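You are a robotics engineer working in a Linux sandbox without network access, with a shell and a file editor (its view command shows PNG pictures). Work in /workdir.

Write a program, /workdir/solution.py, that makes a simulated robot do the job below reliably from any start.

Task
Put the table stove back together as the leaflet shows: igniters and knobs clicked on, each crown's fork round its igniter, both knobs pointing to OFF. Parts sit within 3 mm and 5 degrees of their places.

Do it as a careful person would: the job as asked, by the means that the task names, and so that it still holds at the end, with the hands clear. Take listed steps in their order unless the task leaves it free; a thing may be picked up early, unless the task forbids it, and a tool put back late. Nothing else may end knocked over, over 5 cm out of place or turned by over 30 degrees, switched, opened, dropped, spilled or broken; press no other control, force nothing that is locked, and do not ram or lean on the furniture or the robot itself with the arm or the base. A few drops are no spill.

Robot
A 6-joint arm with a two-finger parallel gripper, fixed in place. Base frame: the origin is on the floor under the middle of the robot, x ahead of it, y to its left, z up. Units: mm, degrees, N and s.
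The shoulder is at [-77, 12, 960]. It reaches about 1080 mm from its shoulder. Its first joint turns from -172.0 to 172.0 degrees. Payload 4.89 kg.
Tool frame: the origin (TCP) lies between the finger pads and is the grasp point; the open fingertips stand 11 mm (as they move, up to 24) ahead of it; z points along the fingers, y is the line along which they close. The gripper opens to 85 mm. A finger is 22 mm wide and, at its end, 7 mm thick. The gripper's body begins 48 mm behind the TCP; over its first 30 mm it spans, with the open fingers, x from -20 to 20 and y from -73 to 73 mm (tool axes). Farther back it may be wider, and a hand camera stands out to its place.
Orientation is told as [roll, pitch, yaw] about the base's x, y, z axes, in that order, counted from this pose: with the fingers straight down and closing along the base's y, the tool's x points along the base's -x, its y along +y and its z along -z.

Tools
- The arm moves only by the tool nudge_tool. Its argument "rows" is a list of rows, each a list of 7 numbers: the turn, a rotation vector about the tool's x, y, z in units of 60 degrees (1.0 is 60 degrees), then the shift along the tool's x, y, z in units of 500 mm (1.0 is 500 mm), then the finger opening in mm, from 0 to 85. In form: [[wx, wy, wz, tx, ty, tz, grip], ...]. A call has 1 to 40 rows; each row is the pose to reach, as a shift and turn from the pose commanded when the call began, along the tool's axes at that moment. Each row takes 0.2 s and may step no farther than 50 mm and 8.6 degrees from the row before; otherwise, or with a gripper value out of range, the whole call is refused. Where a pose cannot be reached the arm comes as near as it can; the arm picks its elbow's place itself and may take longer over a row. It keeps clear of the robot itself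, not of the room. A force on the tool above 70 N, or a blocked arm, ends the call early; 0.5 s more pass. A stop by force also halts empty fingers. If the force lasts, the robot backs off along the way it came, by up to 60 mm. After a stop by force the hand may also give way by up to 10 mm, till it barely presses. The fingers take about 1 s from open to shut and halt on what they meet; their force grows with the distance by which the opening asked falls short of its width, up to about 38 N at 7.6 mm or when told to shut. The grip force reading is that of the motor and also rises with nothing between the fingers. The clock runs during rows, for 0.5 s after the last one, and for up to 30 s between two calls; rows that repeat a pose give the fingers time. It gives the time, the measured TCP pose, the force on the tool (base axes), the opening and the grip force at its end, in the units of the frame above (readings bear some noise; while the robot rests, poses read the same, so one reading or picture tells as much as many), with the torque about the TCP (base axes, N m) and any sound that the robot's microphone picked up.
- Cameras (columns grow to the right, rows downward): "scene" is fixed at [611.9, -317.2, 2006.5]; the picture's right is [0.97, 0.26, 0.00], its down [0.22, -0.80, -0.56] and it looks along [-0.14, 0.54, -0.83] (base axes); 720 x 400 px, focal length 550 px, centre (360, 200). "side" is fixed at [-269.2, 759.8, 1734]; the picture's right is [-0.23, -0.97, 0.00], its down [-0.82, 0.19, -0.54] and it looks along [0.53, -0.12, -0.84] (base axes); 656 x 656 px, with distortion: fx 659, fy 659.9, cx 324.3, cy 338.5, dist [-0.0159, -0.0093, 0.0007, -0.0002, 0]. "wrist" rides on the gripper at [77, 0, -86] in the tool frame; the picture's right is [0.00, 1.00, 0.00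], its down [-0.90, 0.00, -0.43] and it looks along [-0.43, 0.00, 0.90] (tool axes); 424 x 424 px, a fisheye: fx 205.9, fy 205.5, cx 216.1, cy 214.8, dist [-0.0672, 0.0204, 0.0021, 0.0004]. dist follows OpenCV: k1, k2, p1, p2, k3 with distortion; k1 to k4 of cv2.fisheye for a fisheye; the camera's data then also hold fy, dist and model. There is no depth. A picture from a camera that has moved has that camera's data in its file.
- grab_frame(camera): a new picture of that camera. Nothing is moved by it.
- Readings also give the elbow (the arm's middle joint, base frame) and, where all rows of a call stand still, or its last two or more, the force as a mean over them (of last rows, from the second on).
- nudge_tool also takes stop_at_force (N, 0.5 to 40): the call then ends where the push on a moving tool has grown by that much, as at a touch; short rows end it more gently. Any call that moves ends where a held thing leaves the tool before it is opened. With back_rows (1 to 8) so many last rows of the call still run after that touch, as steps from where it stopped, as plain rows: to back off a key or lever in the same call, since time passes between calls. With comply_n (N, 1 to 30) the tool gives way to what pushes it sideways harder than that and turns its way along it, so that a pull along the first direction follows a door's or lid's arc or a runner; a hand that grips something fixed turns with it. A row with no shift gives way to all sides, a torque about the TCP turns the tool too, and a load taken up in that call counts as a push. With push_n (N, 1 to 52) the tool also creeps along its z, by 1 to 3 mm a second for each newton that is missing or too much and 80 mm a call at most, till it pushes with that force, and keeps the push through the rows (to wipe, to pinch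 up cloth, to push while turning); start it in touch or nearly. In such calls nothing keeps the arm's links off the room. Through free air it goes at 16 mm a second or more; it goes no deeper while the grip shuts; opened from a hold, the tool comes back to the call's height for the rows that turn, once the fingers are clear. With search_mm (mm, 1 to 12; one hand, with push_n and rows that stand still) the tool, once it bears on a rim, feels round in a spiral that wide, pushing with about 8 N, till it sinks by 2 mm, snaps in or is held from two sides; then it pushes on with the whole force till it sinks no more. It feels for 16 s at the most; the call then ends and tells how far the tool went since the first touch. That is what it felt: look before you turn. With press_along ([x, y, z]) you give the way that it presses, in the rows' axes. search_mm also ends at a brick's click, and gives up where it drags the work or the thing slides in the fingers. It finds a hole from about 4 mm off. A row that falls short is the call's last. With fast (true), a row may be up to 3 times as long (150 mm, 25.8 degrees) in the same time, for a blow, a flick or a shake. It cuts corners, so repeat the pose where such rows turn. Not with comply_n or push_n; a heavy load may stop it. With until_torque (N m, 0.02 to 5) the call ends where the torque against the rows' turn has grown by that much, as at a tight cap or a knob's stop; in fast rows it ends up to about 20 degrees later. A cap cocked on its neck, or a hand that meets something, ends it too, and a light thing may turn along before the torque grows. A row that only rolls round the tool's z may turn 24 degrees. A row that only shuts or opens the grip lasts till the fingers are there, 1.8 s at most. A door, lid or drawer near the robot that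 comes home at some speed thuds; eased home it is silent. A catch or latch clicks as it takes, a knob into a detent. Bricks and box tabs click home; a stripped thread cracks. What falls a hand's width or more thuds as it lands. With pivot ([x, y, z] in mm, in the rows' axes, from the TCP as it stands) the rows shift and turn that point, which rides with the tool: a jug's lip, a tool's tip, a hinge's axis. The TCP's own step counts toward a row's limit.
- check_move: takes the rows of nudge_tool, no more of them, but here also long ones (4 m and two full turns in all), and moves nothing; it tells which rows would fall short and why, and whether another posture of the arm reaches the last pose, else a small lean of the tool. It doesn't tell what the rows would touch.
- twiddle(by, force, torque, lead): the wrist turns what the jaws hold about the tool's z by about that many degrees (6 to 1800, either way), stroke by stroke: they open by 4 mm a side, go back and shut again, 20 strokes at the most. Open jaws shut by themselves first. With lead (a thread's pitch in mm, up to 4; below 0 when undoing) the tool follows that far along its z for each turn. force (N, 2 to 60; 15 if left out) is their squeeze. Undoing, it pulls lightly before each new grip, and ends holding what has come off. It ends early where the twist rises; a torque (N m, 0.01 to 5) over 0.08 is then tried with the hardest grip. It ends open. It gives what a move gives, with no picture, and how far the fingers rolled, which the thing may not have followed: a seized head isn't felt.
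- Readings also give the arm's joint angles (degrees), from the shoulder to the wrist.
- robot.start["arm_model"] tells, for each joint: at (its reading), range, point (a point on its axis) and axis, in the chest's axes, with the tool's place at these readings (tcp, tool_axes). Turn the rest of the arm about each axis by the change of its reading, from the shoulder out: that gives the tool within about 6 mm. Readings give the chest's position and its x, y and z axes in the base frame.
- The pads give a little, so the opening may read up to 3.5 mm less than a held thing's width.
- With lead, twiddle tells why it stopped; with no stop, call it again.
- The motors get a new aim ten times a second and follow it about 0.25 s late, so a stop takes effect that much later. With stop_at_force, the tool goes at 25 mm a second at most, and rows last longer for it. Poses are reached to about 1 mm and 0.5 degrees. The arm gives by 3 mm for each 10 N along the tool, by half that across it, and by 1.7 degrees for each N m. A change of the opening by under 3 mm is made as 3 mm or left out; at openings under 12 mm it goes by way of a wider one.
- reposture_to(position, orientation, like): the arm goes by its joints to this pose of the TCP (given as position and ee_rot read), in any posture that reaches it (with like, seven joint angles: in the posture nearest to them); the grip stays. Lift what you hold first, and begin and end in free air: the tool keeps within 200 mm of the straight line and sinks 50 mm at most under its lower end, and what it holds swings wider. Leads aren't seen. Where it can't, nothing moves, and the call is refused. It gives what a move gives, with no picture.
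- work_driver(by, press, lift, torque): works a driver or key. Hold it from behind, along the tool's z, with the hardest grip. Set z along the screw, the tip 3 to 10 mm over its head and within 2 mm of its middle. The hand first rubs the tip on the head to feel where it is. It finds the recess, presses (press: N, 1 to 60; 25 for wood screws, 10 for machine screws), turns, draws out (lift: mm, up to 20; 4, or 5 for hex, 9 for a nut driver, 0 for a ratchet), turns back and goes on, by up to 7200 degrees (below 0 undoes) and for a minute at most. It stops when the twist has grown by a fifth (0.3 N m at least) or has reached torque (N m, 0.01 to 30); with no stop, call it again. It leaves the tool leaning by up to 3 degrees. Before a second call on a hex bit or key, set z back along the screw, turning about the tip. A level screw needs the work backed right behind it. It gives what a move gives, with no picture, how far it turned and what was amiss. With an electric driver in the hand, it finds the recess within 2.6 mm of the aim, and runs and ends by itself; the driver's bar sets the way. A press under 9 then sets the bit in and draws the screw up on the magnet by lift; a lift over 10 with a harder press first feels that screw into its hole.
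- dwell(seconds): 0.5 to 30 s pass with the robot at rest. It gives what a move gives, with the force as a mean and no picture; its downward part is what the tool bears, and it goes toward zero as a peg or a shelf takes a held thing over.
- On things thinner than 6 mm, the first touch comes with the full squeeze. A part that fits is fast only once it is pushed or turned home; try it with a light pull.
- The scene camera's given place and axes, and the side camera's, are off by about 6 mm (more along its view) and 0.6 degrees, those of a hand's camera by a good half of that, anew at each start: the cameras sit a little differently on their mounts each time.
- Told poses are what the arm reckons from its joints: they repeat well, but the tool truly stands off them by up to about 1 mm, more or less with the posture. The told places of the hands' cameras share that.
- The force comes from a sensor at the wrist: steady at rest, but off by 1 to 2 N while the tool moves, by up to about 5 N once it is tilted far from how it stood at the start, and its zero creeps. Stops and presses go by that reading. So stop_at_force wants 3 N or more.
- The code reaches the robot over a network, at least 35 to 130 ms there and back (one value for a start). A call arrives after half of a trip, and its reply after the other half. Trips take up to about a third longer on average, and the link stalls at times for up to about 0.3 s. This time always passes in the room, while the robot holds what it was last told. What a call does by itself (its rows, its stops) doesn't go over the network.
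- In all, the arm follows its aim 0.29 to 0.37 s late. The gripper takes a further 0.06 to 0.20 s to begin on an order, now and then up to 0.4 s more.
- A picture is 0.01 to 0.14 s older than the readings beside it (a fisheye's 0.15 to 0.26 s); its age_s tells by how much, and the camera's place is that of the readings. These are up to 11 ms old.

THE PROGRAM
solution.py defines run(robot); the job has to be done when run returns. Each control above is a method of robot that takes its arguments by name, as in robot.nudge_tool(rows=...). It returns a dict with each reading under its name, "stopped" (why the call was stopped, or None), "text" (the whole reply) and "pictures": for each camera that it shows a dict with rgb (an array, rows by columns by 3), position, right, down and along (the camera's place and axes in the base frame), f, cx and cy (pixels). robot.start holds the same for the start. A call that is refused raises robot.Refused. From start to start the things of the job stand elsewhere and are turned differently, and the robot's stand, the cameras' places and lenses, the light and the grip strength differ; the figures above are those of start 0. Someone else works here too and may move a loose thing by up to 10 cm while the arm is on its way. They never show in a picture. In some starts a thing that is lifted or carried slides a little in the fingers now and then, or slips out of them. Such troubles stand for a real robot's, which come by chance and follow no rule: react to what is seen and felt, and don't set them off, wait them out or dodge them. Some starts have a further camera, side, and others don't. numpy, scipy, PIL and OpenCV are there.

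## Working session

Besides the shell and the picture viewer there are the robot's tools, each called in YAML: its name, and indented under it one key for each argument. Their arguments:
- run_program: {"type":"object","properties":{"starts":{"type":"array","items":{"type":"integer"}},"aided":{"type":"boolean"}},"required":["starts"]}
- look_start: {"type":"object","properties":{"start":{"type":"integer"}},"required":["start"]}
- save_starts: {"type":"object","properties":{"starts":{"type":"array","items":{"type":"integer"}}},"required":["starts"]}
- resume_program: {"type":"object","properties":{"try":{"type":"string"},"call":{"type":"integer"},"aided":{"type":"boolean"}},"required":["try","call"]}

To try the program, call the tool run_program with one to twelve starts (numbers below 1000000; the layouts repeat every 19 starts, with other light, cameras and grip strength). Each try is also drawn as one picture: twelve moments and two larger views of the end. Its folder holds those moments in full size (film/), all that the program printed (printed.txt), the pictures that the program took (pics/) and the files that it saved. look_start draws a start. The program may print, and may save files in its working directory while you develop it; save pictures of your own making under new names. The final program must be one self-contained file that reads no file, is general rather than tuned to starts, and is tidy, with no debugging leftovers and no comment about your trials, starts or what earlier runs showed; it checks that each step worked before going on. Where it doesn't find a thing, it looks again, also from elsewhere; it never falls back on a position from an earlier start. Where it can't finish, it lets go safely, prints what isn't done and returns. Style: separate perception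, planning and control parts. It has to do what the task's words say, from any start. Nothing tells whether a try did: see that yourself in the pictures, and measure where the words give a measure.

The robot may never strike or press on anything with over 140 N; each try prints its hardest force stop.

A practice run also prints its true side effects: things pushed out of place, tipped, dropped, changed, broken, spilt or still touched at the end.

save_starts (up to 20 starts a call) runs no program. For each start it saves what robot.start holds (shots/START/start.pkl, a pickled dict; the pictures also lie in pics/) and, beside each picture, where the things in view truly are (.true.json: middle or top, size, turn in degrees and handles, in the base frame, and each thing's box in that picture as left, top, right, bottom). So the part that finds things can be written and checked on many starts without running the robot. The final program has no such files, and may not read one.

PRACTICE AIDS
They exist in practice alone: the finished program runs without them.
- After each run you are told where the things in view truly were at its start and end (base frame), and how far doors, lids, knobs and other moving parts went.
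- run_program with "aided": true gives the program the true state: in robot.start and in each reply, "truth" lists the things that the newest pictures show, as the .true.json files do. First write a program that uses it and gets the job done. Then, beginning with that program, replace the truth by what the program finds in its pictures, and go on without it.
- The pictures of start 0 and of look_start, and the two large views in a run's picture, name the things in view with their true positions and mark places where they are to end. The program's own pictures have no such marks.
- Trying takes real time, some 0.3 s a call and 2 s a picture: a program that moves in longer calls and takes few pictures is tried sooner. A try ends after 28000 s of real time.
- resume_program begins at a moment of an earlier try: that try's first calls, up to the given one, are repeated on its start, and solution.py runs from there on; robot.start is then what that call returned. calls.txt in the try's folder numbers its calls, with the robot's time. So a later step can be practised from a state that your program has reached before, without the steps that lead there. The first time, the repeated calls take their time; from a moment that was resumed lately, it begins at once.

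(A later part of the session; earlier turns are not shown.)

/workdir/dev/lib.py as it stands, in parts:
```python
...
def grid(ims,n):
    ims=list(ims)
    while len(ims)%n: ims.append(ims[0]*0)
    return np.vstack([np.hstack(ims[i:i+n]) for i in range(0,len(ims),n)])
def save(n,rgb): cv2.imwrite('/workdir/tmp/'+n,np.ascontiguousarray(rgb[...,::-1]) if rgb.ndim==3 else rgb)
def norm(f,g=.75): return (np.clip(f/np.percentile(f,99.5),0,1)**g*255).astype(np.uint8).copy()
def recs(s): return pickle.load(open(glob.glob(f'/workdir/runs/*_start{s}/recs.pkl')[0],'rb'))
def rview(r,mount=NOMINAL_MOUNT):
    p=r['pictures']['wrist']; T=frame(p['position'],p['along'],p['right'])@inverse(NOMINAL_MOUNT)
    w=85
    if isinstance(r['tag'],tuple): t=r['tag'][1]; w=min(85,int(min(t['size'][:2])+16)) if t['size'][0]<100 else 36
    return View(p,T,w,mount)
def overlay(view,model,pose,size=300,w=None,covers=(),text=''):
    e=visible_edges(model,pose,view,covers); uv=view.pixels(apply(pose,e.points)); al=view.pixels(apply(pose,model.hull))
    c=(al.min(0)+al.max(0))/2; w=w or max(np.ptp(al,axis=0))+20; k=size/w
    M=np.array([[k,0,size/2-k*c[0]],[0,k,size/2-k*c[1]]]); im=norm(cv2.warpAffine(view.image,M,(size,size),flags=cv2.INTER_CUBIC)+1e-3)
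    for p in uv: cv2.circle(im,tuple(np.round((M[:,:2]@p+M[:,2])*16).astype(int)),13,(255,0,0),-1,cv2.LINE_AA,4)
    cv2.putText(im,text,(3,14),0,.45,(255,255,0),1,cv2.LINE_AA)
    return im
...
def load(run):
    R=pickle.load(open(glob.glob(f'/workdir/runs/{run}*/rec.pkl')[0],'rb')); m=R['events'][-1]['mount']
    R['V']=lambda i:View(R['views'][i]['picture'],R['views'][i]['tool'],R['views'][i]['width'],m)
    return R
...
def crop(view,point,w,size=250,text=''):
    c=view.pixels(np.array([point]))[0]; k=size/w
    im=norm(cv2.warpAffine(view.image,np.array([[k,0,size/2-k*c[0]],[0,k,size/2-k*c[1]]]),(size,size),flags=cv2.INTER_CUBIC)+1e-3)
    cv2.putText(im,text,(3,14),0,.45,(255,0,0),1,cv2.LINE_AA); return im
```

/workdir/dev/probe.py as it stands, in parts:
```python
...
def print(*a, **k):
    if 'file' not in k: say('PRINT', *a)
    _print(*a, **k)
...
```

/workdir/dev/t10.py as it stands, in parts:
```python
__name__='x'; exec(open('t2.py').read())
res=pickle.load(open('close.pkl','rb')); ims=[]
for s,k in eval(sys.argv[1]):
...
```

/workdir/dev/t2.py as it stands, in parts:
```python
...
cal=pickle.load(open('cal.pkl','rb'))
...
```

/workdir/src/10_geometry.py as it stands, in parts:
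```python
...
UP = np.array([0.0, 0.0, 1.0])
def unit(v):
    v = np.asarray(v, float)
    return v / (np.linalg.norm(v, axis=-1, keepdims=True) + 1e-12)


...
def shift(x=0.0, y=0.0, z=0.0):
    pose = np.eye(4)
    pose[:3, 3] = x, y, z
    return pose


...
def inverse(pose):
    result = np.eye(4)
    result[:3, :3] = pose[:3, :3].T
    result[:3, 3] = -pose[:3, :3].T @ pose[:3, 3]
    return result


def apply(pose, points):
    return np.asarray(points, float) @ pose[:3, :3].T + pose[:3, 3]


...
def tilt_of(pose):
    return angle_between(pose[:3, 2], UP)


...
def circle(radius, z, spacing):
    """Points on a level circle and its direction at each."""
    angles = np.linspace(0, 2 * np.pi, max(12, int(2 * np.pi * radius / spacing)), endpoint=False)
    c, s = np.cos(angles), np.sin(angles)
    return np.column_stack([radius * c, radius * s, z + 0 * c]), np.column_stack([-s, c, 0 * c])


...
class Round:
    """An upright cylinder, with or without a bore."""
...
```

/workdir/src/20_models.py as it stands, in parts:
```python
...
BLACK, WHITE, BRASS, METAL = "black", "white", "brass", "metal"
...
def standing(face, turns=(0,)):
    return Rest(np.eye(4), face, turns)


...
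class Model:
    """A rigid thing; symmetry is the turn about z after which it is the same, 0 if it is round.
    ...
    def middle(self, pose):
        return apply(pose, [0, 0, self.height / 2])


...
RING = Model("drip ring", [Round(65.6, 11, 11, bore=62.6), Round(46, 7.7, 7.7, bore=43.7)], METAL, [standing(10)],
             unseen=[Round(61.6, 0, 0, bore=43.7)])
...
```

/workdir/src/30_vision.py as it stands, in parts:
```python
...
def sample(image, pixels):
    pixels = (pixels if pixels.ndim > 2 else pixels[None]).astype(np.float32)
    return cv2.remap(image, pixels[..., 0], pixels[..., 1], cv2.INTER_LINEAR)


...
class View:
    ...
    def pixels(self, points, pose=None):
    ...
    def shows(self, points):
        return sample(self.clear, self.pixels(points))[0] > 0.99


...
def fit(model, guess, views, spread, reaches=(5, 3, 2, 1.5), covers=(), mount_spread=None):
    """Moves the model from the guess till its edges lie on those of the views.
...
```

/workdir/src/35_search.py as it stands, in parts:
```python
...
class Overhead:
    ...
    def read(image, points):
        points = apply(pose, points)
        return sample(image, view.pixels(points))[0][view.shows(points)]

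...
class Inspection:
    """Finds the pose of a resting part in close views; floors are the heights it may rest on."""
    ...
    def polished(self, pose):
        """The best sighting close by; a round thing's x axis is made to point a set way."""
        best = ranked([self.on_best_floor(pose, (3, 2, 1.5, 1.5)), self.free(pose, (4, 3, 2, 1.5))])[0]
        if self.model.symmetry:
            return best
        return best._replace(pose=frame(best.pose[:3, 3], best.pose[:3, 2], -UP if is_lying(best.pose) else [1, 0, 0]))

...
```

```bash
cd /workdir; echo; cut -c1-210 runs/015_start41/log.txt | awk '/===== large burner.s drip/{p=1} p' | head -48; echo ......; cut -c1-210 runs/015_start45/log.txt | awk '/===== small burner.s ign/{p=1} p' | head -24
```

```text
[194 t363] ===== large burner's drip ring
[199 t372] examine [46, 47] hint 0.59 drip ring at [411.3 -75.4 -46.3] tilt 0 score 0.40 ERR [ 1.  -0.9 -0.2] truetilt 0
[199 t372] plan seats=True cost 3.5 graspcost 0.0 open 39 lean 0 posture [560.5   4.5] took 4.0
[206 t390] picked 24.0
[210 t397] hold 49 moved [ 0.4  2.1 -3.9] [-1.6  0.5 -0. ] drip ring at [-102.2   37.5   49.9] tilt 2 score 1.00 ERR [-0.6  1.7  3.2] truetilt 0
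[210 t397] stovefit True [ 0.2  0.6 -0.2  0.  -0.  -0. ]
[212 t398]    call {'stop_at_force': 4} [-152.9   35.2   31.5] F [-0.6, 0.6, 0.7] w 24.0 stopped in row 19: F
[217 t408] hold 50 moved [-0.  0.  0.] [-0. -0. -0.] drip ring at [-100.1   35.4   45.1] tilt 0 score 1.00 ERR [ 0.1 -0.9 13.2] truetilt 12
[217 t408] stovefit True [-0.  -0.2 -0.2  0.  -0.  -0. ]
[219 t409]    call {'stop_at_force': 4} [-152.6   34.9   45.7] F [-0.1, -0.2, 0.5] w 22.8 stopped in row 12: F
[224 t417] hold 51 moved [-0. -0.  0.] [-0. -0. -0.] drip ring at [-99.8  34.7  44.8] tilt 1 score 1.00 ERR [-0.4 -0.8 11.7] truetilt 11
[224 t417] stovefit True [ 0.1 -0.2 -0.   0.  -0.  -0. ]
[226 t418]    call {'stop_at_force': 4} [-152.4   34.8   45.8] F [-0.3, -0.2, -0.5] w 22.8 stopped in row 12: F
[231 t427] hold 52 moved [ 0. -0.  0.] [ 0. -0. -0.] drip ring at [-100.1   35.2   44.9] tilt 0 score 1.00 ERR [-0.3 -0.3 10.7] truetilt 10
[231 t427] stovefit True [-0.1 -0.  -0.1  0.   0.  -0. ]
[233 t428]    call {'stop_at_force': 4} [-152.8   35.7   44.1] F [0.1, -0.5, 0.1] w 22.8 stopped in row 12: F
[238 t436] hold 53 moved [-0.  0. -0.] [ 0. -0.  0.] drip ring at [-100.1   34.2   45.3] tilt 1 score 1.00 ERR [-0.1 -1.  11.1] truetilt 11
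[238 t436] stovefit True [ 0.2 -0.1 -0.   0.   0.  -0. ]
[240 t437]    call {'stop_at_force': 4} [-154.2   36.4   46.3] F [-0.3, -0.3, -0.8] w 22.8 stopped in row 11: F
[245 t445] hold 54 moved [-0. -0.  0.] [-0. -0. -0.] drip ring at [-100.3   34.8   44.9] tilt 0 score 1.00 ERR [ 0.4 -0.6 10.6] truetilt 10
[245 t445] stovefit True [-0.2  0.1 -0.1  0.  -0.   0. ]
[247 t446]    call {'stop_at_force': 4} [-151.2   35.5   44.7] F [-0.4, 0.0, -0.3] w 22.8 stopped in row 13: F
[248 t451] inserted False [ 1.5 -0.  39.6]
[248 t451] PRINT large burner's drip ring: it would not go in
[252 t456]    call {'stop_at_force': 3} [-152.9   35.2   30. ] F [0.2, -0.4, 2.6] w 23.7 stopped in row 6: F
[254 t460] put down drip ring at [-100.    35.2   12.9] tilt 0 score 1.00 ERR [  0.7  -0.3 -21.4] truetilt 10
[259 t469] examine [55, 56] hint 1.00 drip ring at [-99.4  35.7   5.5] tilt 0 score 0.39 ERR [ 0.5  0.7 -0.8] truetilt 0
[259 t469] plan seats=True cost 10.9 graspcost 1.5 open 32 lean 0 posture [628.1  13.8] took 4.5
[266 t485] picked 20.1
[270 t489] hold 58 moved [-0.3 -2.7  0.6] [ 5.4 -2.6  0.1] drip ring at [-99.   37.4  43.2] tilt 6 score 1.00 ERR [1.  0.5 3.8] truetilt 5
[270 t489] stovefit True [-0.3  0.   0.3 -0.   0.   0. ]
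[272 t490]    call {'stop_at_force': 4} [-62.2  73.4  33.3] F [0.7, 0.6, 0.2] w 20.1 stopped in row 19: F
[277 t500] hold 59 moved [ 0.5 -0.4 -0.3] [1.1 1.2 0.2] drip ring at [-99.3  34.4  45.7] tilt 2 score 1.00 ERR [ 2.5 -0.2  3.6] truetilt 2
[277 t500] stovefit True [ 0.1 -0.2  0.  -0.   0.  -0. ]
[279 t502]    call {'stop_at_force': 4} [-62.4  74.1  32.6] F [0.4, -0.1, 0.4] w 20.1 stopped in row 19: F
[284 t512] hold 60 moved [ 0.1 -0.1  0. ] [0.5 0.2 0. ] drip ring at [-100.2   34.1   45.5] tilt 1 score 1.00 ERR [2.6 0.1 3.4] truetilt 1
[284 t512] stovefit True [ 0.   0.1  0.1 -0.   0.   0. ]
[286 t513]    call {'stop_at_force': 4} [-63.1  76.8  31.7] F [-1.1, -1.3, -1.3] w 20.1 stopped in row 19: F
[291 t523] hold 61 moved [-0.1 -0.8  2.2] [2.4 0.  0.1] drip ring at [-99.9  35.5  42.6] tilt 3 score 1.00 ERR [ 2.8 -0.1  3.6] truetilt 1
[291 t523] stovefit True [ 0.1  0.3  0.  -0.   0.  -0. ]
[293 t524]    call {'stop_at_force': 4} [-60.7  70.2  33.7] F [-0.2, -0.1, 0.3] w 19.5 stopped in row 18: F
[298 t534] hold 62 moved [ 0.1 -0.1  0.3] [0.4 0.3 0.1] drip ring at [-100.7   35.2   44.7] tilt 1 score 1.00 ERR [ 2.4 -0.6  3.8] truetilt 1
[298 t534] stovefit True [ 0.2 -0.4  0.  -0.   0.   0. ]
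[300 t535]    call {'stop_at_force': 4} [-63.5  73.5  33.4] F [0.0, -0.3, 0.8] w 19.5 stopped in row 18: F
[305 t545] hold 63 moved [-0.   0.   0.3] [0.2 0.  0. ] drip ring at [-99.6  35.   45.4] tilt 0 score 1.00 ERR [2.7 0.  3.5] truetilt 2
[305 t545] stovefit True [ 0.2  0.2 -0.  -0.   0.  -0. ]
[307 t546]    call {'stop_at_force': 4} [-60.2  73.8  28.9] F [-0.2, 0.2, 0.7] w 19.5 stopped in row 20: F
[308 t552] inserted False [ 1.3  0.2 40.4]
......
[101 t195] ===== small burner's igniter
[105 t202] examine [26, 27] hint 0.39 igniter at [-223.    42.7  -46.4] tilt 90 score 0.55 ERR [-0.1  0.5  0.5] truetilt 90 axisdot -0.3
[105 t202] plan seats=False cost 58.2 graspcost 5.7 open 23 lean 18 posture [500.9 -18.3] took 0.6
[107 t206]    call {'stop_at_force': 8} [-210.9   38.8   28.7] F [-0.6, 0.6, 0.3] w 22.7 stopped in row 13: F
[108 t211] PRINT small burner's igniter: the hand has met something on its way
[116 t223] examine [28, 29] hint 0.39 igniter at [-225.5   42.7  -46.3] tilt 90 score 0.58 ERR [0.1 0.3 0.6] truetilt 90 axisdot -0.3
[116 t223] plan seats=False cost 57.0 graspcost 5.7 open 23 lean 18 posture [601.2  -8.3] took 0.6
[119 t230]    call {'stop_at_force': 8} [-214.2   42.3   23.6] F [-0.7, 1.3, 0.0] w 22.7 stopped in row 15: F
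[120 t235] PRINT small burner's igniter: the hand has met something on its way
[128 t246] examine [30, 31] hint 0.39 igniter at [-225.3   42.9  -46.4] tilt 90 score 0.60 ERR [0.4 0.3 0.5] truetilt 90 axisdot -0.5
[128 t246] plan seats=False cost 57.1 graspcost 5.7 open 23 lean 18 posture [601.7  -8.1] took 0.6
[131 t254]    call {'stop_at_force': 8} [-214.4   42.5   23.8] F [-0.6, 1.1, 0.5] w 23.2 stopped in row 15: F
[132 t259] PRINT small burner's igniter: the hand has met something on its way
[140 t270] examine [32, 33] hint 0.39 igniter at [-225.4   42.9  -46.4] tilt 90 score 0.56 ERR [0.4 0.4 0.5] truetilt 90 axisdot -0.5
[140 t270] plan seats=False cost 57.0 graspcost 5.7 open 23 lean 18 posture [602.4  -7.6] took 0.6
[143 t278]    call {'stop_at_force': 8} [-214.5   41.9   23.8] F [-0.3, 1.1, 0.9] w 22.7 stopped in row 15: F
[144 t283] PRINT small burner's igniter: the hand has met something on its way
[152 t294] examine [34, 35] hint 0.39 igniter at [-225.3   42.6  -46.4] tilt 90 score 0.66 ERR [0.2 0.1 0.5] truetilt 90 axisdot -0.2
[152 t294] plan seats=False cost 57.1 graspcost 5.7 open 23 lean 18 posture [601.4  -8.1] took 0.6
[155 t302]    call {'stop_at_force': 8} [-214.8   42.1   23.7] F [0.1, 1.3, 0.4] w 22.4 stopped in row 15: F
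[156 t307] PRINT small burner's igniter: the hand has met something on its way
[164 t318] examine [36, 37] hint 0.39 igniter at [-225.3   42.5  -46.4] tilt 90 score 0.61 ERR [0.1 0.1 0.5] truetilt 90 axisdot -0.2
[164 t318] plan seats=False cost 57.1 graspcost 5.7 open 23 lean 18 posture [600.9  -8.4] took 0.5
[167 t325]    call {'stop_at_force': 8} [-214.5   42.5   23.7] F [0.7, 1.4, 0.9] w 23.2 stopped in row 15: F
```

```bash
cd /workdir; cut -c1-230 runs/015_start48/log.txt | awk '/===== small burner.s cap/{p=1} p' | head -70
```

```text
[469 t904] ===== small burner's cap
[474 t916] examine [107, 108] hint 0.85 small cap at [ 123.  -260.3  -45.4] tilt 0 score 0.82 ERR [ 0.4  0.2 -1.3] truetilt 0
[474 t916] plan seats=True cost 0.4 graspcost 0.0 open 62 lean 0 posture [726.6   6.6] took 1.2
[481 t931] picked 45.6
[483 t933]    call {} [110.6 -98.4  91.2] F [0.6, -0.4, 0.1] w 0.0 heard: thud | stopped in row 5: the held thing left the tool; the commanded pose is now the measured one
[483 t935] PRINT small burner's cap: the small cap has slipped out of the fingers
[489 t945] examine [110, 111] hint 1.00 small cap at [ 158.3 -148.8  -60. ] tilt 7 score 0.72 ERR [ 0.7 -0.1 -7.8] truetilt 180
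[496 t958] examine [112, 113] hint 0.72 small cap at [ 157.7 -148.1  -57.9] tilt 8 score 0.70 ERR [-0.3 -0.1 -5.8] truetilt 180
[496 t958] plan seats=True cost 18.5 graspcost 0.0 open 62 lean 8 posture [773.9 -61.8] took 1.9
[502 t970]    call {'stop_at_force': 4} [ 160.2 -147.9  -21.8] F [3.5, -2.0, -2.1] w 62.0 stopped in row 6: F
[503 t973] PRINT small burner's cap: the fingers have met something beside the small cap
[511 t984] examine [115, 116] hint 1.00 small cap at [ 157.8 -148.1  -58. ] tilt 2 score 0.71 ERR [-0.2 -0.  -5.8] truetilt 180
[511 t984] plan seats=True cost 5.1 graspcost 0.3 open 62 lean 6 posture [740.4 -74.9] took 2.0
[519 t1005]    call {} [ 157.9 -146.9  -17.9] F [0.9, -0.4, -0.1] w 22.0 stopped in row 3: the held thing left the tool; the commanded pose is now the measured one
[519 t1007] PRINT small burner's cap: the small cap has slipped out of the fingers
[528 t1020] examine [118, 119] hint 1.00 small cap at [ 159.  -148.3  -57.9] tilt 3 score 0.71 ERR [ 0.7 -0.2 -5.8] truetilt 180
[528 t1020] plan seats=True cost 4.9 graspcost 0.3 open 62 lean 7 posture [750.3 -74.9] took 2.0
[536 t1043] picked 45.2
[540 t1050] hold 121 moved [-3.9  0.3 -2.1] [-0.  -0.2 -0. ] small cap at [105.2  37.1  52.8] tilt 0 score 1.00 ERR [ 1.2  3.7 -4.1] truetilt 155
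[540 t1050] stovefit True [-0.1  0.2 -0.1  0.   0.   0.1]
[542 t1052]    call {'stop_at_force': 4} [96.2 33.6 69.9] F [0.9, -0.3, 0.0] w 45.2 stopped in row 5: F
[543 t1053]    call {'push_n': 10, 'search_mm': 4} [93.3 29.7 62.1] F [3.4, -0.6, 7.2] w 45.2 the tool went since the first touch: [1.1, -4.9, -6.9]
[543 t1071] inserted True [-4.1 -4.7  1.5]
[549 t1081] NOT SEATED small cap at [93.7 30.6 41.3] tilt 12 score 0.33 ERR [ 0.4  1.8 -4.6] truetilt 180
[553 t1088] examine [124, 125] hint 1.00 NONE [100.   35.   39.2]
[559 t1100] examine [126, 127, 128] hint 1.00 NONE [100.   35.   39.2]
[564 t1112] examine [129, 130] hint 0.51 NONE [-189.5 -251.1  -50.1]
[570 t1129] examine [131, 132, 133] hint 0.51 small cap at [-162.  -107.7  -52.7] tilt 0 score 0.42 ERR [ -57.9 -283.   -98.7] truetilt 180
[577 t1147] examine [134, 135] hint 0.42 small cap at [-187.4 -258.3  -57.3] tilt 47 score 0.38 ERR [  41.3 -399.1 -103.3] truetilt 180 axisdot -78.1
[577 t1147] plan seats=False cost 27.2 graspcost 1.0 open 58 lean 22 posture [333.  32.] took 0.2
[583 t1161]    call {'stop_at_force': 4} [-199.4 -253.4  -35.2] F [-0.3, -1.2, 0.4] w 58.0 stopped in row 14: F
[584 t1166] PRINT small burner's cap: the fingers have met something beside the small cap
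[589 t1174] examine [137, 138] hint 0.51 NONE [-187.4 -258.3  -57.3]
[595 t1190] examine [139, 140, 141] hint 0.51 NONE [-187.4 -258.3  -57.3]
[601 t1210] examine [142, 143] hint 0.49 NONE [-128.5  259.4  -53.9]
[607 t1225] examine [144, 145, 146] hint 0.49 NONE [-128.5  259.4  -53.9]
[617 t1246] survey 0 5
[622 t1263] examine [152, 153] hint 0.51 NONE [-189.9 -251.3  -51.3]
[628 t1279] examine [154, 155, 156] hint 0.51 NONE [-189.9 -251.3  -51.3]
[633 t1298] examine [157, 158] hint 0.47 NONE [-128.7  259.1  -53. ]
[639 t1312] examine [159, 160, 161] hint 0.47 NONE [-128.7  259.1  -53. ]
[668 t1353] survey 1 5
[672 t1370] examine [176, 177] hint 0.44 NONE [-129.3  258.4  -52.2]
[678 t1388] examine [178, 179] hint 0.43 NONE [-187.2 -251.   -52.9]
[709 t1434] survey 2 7
[714 t1457] examine [194, 195] hint 0.45 NONE [-127.8  257.2  -54.5]
[720 t1474] examine [196, 197, 198] hint 0.45 NONE [-127.8  257.2  -54.5]
[725 t1492] examine [199, 200] hint 0.39 NONE [-186.3 -259.9  -43.8]
[728 t1502]    call {} [-295.3  756.9  108.2] F [4.7, -5.1, 5.1] w 85.6 stops so far: 1, the hardest at 70 N | stopped in row 6: the force on the tool passed its limit at 70 N (the readings are from after the stop); the commanded 
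[729 t1504]    call {} [-295.   756.6  136.6] F [3.4, -2.4, 0.2] w 85.2 stops so far: 1, the hardest at 70 N
[730 t1505]    call {} [-286.3  761.8  139.9] F [3.4, -4.4, 2.5] w 83.2 stops so far: 2, the hardest at 74 N | stopped in row 5: the force on the tool passed its limit at 74 N (the readings are from after the stop); the commanded 
[731 t1507]    call {} [-286.7  760.2  168.6] F [2.8, -2.6, 0.6] w 85.6 stops so far: 2, the hardest at 74 N
[731 t1508] examine [] hint 0.32 NONE [-294.  1004.2  -50.1]
[731 t1508] PRINT Stopped, as no small cap was found. Not fitted: small burner's cap, large burner's pan support, small burner's pan support, large burner's knob, small burner's knob.
[732 t1508]    call {} [-287.3  760.4  218.8] F [3.1, -3.2, 0.9] w 85.6 stops so far: 2, the hardest at 74 N
```

```bash
cd /workdir/dev; cat > t19.py <<'EOF'
exec(open('lib.py').read())
ims=[]
for run,ids in (('015_start41',(49,50,58)),('015_start39',(35,))):
    R=load(run)
    for e in R['events']:
        if e['kind']=='hold' and e['last'] in ids:
            v=R['V'](e['last']); ims.append(overlay(v,RING,v.tool@e['held'][1],600,300,text=str(e['last'])))
save('a.png',grid(ims,2))
EOF
python3 t19.py
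```

```text
(no output)
```

View /workdir/tmp/a.png

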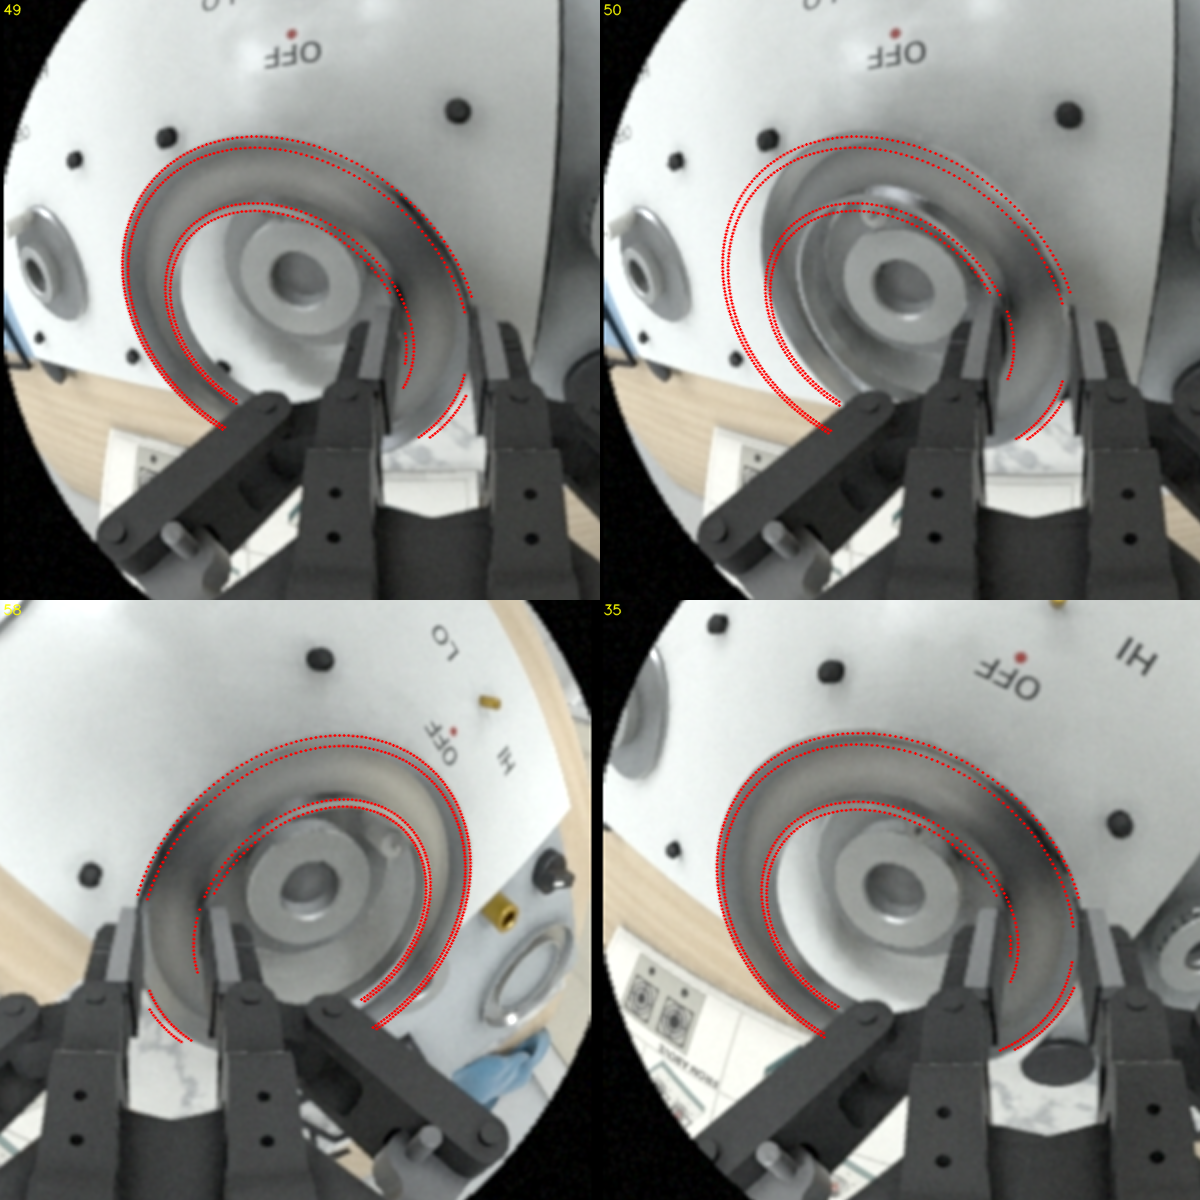

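```bash
cd /workdir/dev; cat > t20.py <<'EOF'
__name__='x'; exec(open('t2.py').read())
res=pickle.load(open('close.pkl','rb'))
rs=np.arange(38,70,.25); zs=np.arange(-3,16,.25); A={k:np.zeros((len(zs),len(rs))) for k in('near','far')}; N={k:0 for k in A}
def add(v,P):
    eye=apply(inverse(P),v.eye)
    for a in np.radians(np.arange(0,360,5)):
        u=np.array([np.cos(a),np.sin(a),0]); t=np.array([-u[1],u[0],0]); c=apply(P,[54*u+[0,0,6]])
        if not (v.shows(apply(P,[40*u,68*u+[0,0,11]]))).all(): continue
        k='far' if eye@u<50 else 'near'
        G=rs[None,:,None]*u+zs[:,None,None]*UP; px=v.pixels(apply(P,G)); d=unit(v.pixels(c+P[:3,:3]@t*.1)-v.pixels(c))[0]; n=d[::-1]*[-1,1]
        g=np.sqrt(((sample(v.slopes[0],px)*n[0]+sample(v.slopes[1],px)*n[1])**2).mean(2))/v.grain
        s=g/(g+6); A[k]+=s-cv2.GaussianBlur(s,(0,0),6); N[k]+=1
for (s,k),(name,f,g,t) in res.items():
    if name!='drip ring': continue
    R=recs(s); m,S=cal[s]; P=shift(*((g[:2,3]+np.array(t['centre'][:2]))/2),748+S[2,3]-800)
    for r in R[k:k+3]: add(rview(r,m),P)
ims=[]
for k in A:
    im=cv2.resize((A[k]/N[k])[::-1],None,fx=6,fy=6,interpolation=cv2.INTER_CUBIC); im=cv2.applyColorMap(np.uint8(np.clip((im-im.min())/np.ptp(im),0,1)*255),cv2.COLORMAP_VIRIDIS)[...,::-1].copy()
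    for r in range(40,70,2): cv2.putText(im,str(r),(int((r-38)*24)-6,450),0,.4,(255,255,255)); cv2.line(im,(int((r-38)*24)+3,0),(int((r-38)*24)+3,435),(120,120,120))
    for z in range(-2,16,2): y=int((15.75-z)*24)+3; cv2.putText(im,str(z),(2,y),0,.4,(255,255,255)); cv2.line(im,(20,y),(760,y),(120,120,120))
    ims.append(im)
print(N); save('a.png',grid(ims,1))
EOF
python3 t20.py; python3 - <<'EOF'
import json,glob
for t in json.load(open('/workdir/shots/0/pics/000_scene.true.json'))[:30] if isinstance(json.load(open('/workdir/shots/0/pics/000_scene.true.json')),list) else json.load(open('/workdir/shots/0/pics/000_scene.true.json'))['things']:
    print(t['name'],t['size'],t.get('foot_top_z'))
EOF
```

```text
{'near': 592, 'far': 998}
table stove [404.0, 254.0, 77.0] [740.0, 817.0]
drip ring [132.0, 132.0, 12.0] [748.0, 760.0]
mixer tube [24.0, 24.0, 26.0] [748.0, 774.0]
large burner crown [58.0, 70.0, 21.0] [748.0, 769.0]
large burner cap [58.0, 58.0, 16.0] [748.0, 763.0]
pan support [150.0, 150.0, 58.0] [748.0, 806.0]
drip ring [132.0, 132.0, 12.0] [748.0, 760.0]
mixer tube [24.0, 24.0, 26.0] [748.0, 774.0]
small burner crown [46.0, 64.0, 21.0] [748.0, 769.0]
small burner cap [46.0, 46.0, 16.0] [748.0, 763.0]
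pan support [150.0, 150.0, 58.0] [740.0, 812.0]
igniter [11.0, 11.0, 29.0] [748.0, 759.0]
stove knob [38.0, 38.0, 27.0] [748.0, 775.0]
igniter [11.0, 11.0, 29.0] [748.0, 759.0]
stove knob [38.0, 38.0, 27.0] [740.0, 767.0]
grey drying board [280.0, 340.0, 16.0] [740.0, 756.0]
```

View /workdir/tmp/a.png

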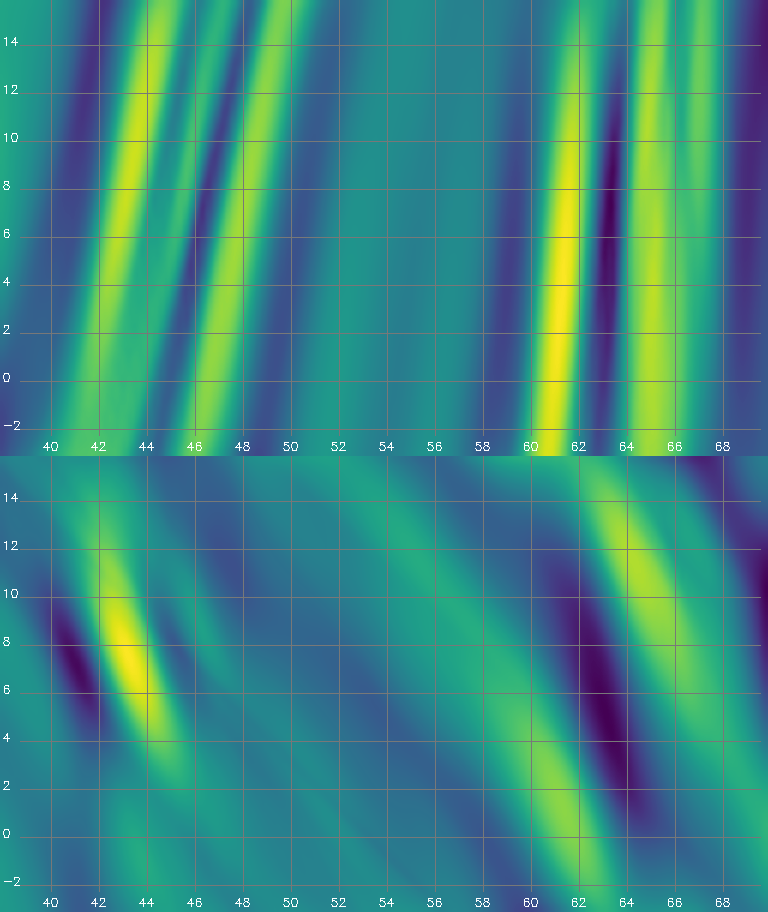

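```bash
cd /workdir/dev; cat > t21.py <<'EOF'
__name__='x'; exec(open('t2.py').read())
res=pickle.load(open('close.pkl','rb'))
class Ring(Round):
    def __init__(s,r,z): Round.__init__(s,r,z,z,bore=r-1e-3)
    def edges(s,eye,sp): return [circle(s.radius,s.high,sp)]
class Hid(Round):
    def edges(s,eye,sp): return [circle(1e-3,-50,99)] if not np.allclose(eye,UP) else Round.edges(s,eye,sp)
un=[Round(61.6,0,0,bore=43.7)]
variants={
 'old':RING.solids,
 'walls':[Round(65.6,0,11,bore=62.2),Round(46,0,7.7,bore=43.5)],
 'innerwall':[Round(65.6,11,11,bore=62.6),Round(46,0,7.7,bore=43.5)],
 'trough':[Round(65.4,11,11,bore=62.4),Round(61.5,0,2.2,bore=43.5),Round(46,7.7,7.7,bore=43.4)],
 'trough2':[Round(65.4,11,11,bore=62.4),Round(61.3,2.2,2.2,bore=47),Round(46,0,7.7,bore=43.4)],
 'few':[Ring(65.4,11),Ring(61.3,2.2),Ring(43.4,7.7),Ring(43.5,0),Hid(46,0.3,7.4,bore=43.6),Hid(65,2.6,10.6,bore=62)],
 'fewer':[Ring(65.4,11),Ring(43.4,7.7),Ring(43.5,0),Hid(46,0.3,7.4,bore=43.6),Hid(65,2.6,10.6,bore=62)],
}
rest=[]
for (s,k),(name,f,g,t) in res.items():
    if name=='drip ring':
        R=recs(s); m,S=cal[s]; rest.append(([rview(r,m) for r in R[k:k+2]],g,t,S))
held=[]
for run in glob.glob('../runs/01[5-9]*'):
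    R=load(os.path.basename(run)); last=None
    for e in R['events']:
        if e['kind']=='hold' and e['held'][0]=='drip ring' and last=='pick':
            v=R['V'](e['last']); c=RING.middle(v.tool@e['before']); t=min([t for t in R['views'][e['last']]['truth'] if t['name']=='drip ring'],key=lambda t:np.linalg.norm(c-t['centre']))
            held.append((v,e['before'],t))
        last=e['kind']
def err(v,p,t): return np.r_[v.tool[:3,:3].T@(apply(p,[0,0,6])-t['centre']),tilt_of(p)-t['tilt']]
print('nominal',np.array([err(v,v.tool@h,t)*[1,np.sign(h[1,3]),1,1] for v,h,t in held]).T)
for n,sol in variants.items():
    M=Model('drip ring',sol,METAL,[standing(10)],unseen=un); a=[];b=[]
    for V,g,t,S in rest:
        x=Inspection(M,V,S[2,3]+np.array([-60,-52,0])).polished(g@shift(1,-1,0)); a.append([*(apply(x.pose,[0,0,6])-t['centre']),tilt_of(x.pose),x.score])
    for v,h,t in held:
        f=fit(M,v.tool@h,[v],[1.5,1.5,1,1,1,1.5],(5,4,3,2,1.5)); b.append([*(err(v,f.pose,t)*[1,np.sign(h[1,3]),1,1]),f.support[0]])
    a,b=np.array(a),np.array(b); print(n,'rest',a.mean(0),a.std(0),a[:,4].min().round(2),'| held',b.mean(0),b.std(0),np.abs(b).max(0)[:4])
EOF
python3 t21.py
```

```text
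nominal [[ -1.13  -0.22  -1.03  -0.59   0.44   0.13   0.37  -0.71  -0.26  -0.24  -0.83   0.27  -0.24  -0.21   0.06   0.88  -0.78]
 [  0.41   1.7    1.3    1.3    0.85   2.44   2.22   0.99   0.92   1.     0.57   1.16   2.71   3.25   2.77   0.74   0.79]
 [  0.21  -4.92  -0.6   -3.58  -1.66  -8.79  -8.31  -1.3    0.33  -0.81  -0.45  -1.94  -8.43  -9.19  -6.75   1.21   0.29]
 [  0.1   -4.6    0.1   -3.78   0.14 -10.86  -9.59   0.14  -1.86  -0.6   -1.9   -0.72 -10.59 -11.9   -9.28  -0.64   0.  ]]
old rest [ 0.62  0.71 -0.32  0.03  0.41] [0.55 0.79 0.44 0.02 0.05] 0.33 | held [-0.25  0.35 -4.53 -2.02  0.37] [0.55 1.54 3.07 4.01 0.09] [1.1  3.07 9.92 9.43]
walls rest [ 0.35  0.55 -0.35  0.04  0.43] [0.56 0.73 0.38 0.03 0.07] 0.33 | held [-0.58  1.   -3.61 -2.35  0.33] [0.6  1.08 3.45 3.91 0.09] [ 1.28  3.23 11.3  10.63]
innerwall rest [ 0.49  0.5  -0.4   0.05  0.41] [0.58 0.71 0.46 0.03 0.06] 0.32 | held [-0.34  0.63 -4.1  -1.88  0.37] [0.59 1.43 3.13 3.67 0.11] [1.19 3.15 9.61 8.36]
trough rest [ 0.33  0.37 -0.42  0.09  0.43] [0.57 0.63 0.35 0.04 0.07] 0.33 | held [-0.04  0.15 -4.8  -1.83  0.32] [0.6  1.56 2.72 4.1  0.08] [ 1.14  2.79 10.18  8.87]
trough2 rest [ 0.3   0.36 -0.24  0.08  0.43] [0.54 0.58 0.38 0.03 0.07] 0.33 | held [-0.25  0.66 -4.11 -2.13  0.32] [0.63 1.3  3.16 4.01 0.09] [ 1.23  3.08 11.09 10.85]
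few rest [ 0.29  0.25 -0.34  0.06  0.53] [0.57 0.52 0.42 0.03 0.07] 0.41 | held [-0.    0.45 -4.06 -2.6   0.42] [0.6  0.87 3.42 3.74 0.12] [ 1.31  2.01 11.63 10.6 ]
fewer rest [ 0.49  0.28 -0.33  0.04  0.53] [0.58 0.61 0.5  0.02 0.06] 0.45 | held [-0.02  0.54 -4.06 -2.61  0.51] [0.62 1.02 3.37 3.81 0.17] [ 1.31  2.59 11.65 10.58]
```

```bash
cd /workdir/dev; cat > t22.py <<'EOF'
exec(open('lib.py').read())
R=load('015_start48'); ims=[]
for i in (107,108,109,110,111,112,113,114,120,121,122,123,124,125,126,127):
    t=[t for t in R['views'][i]['truth'] if t['name']=='small burner cap']
    if t: ims.append(crop(R['V'](i),t[0]['centre'],110,300,f"{i} tilt {t[0]['tilt']}"))
ims=[np.uint8((im/255.)**.6*255) for im in ims]
save('a.png',grid(ims,4))
EOF
python3 t22.py
```

```text
(no output)
```

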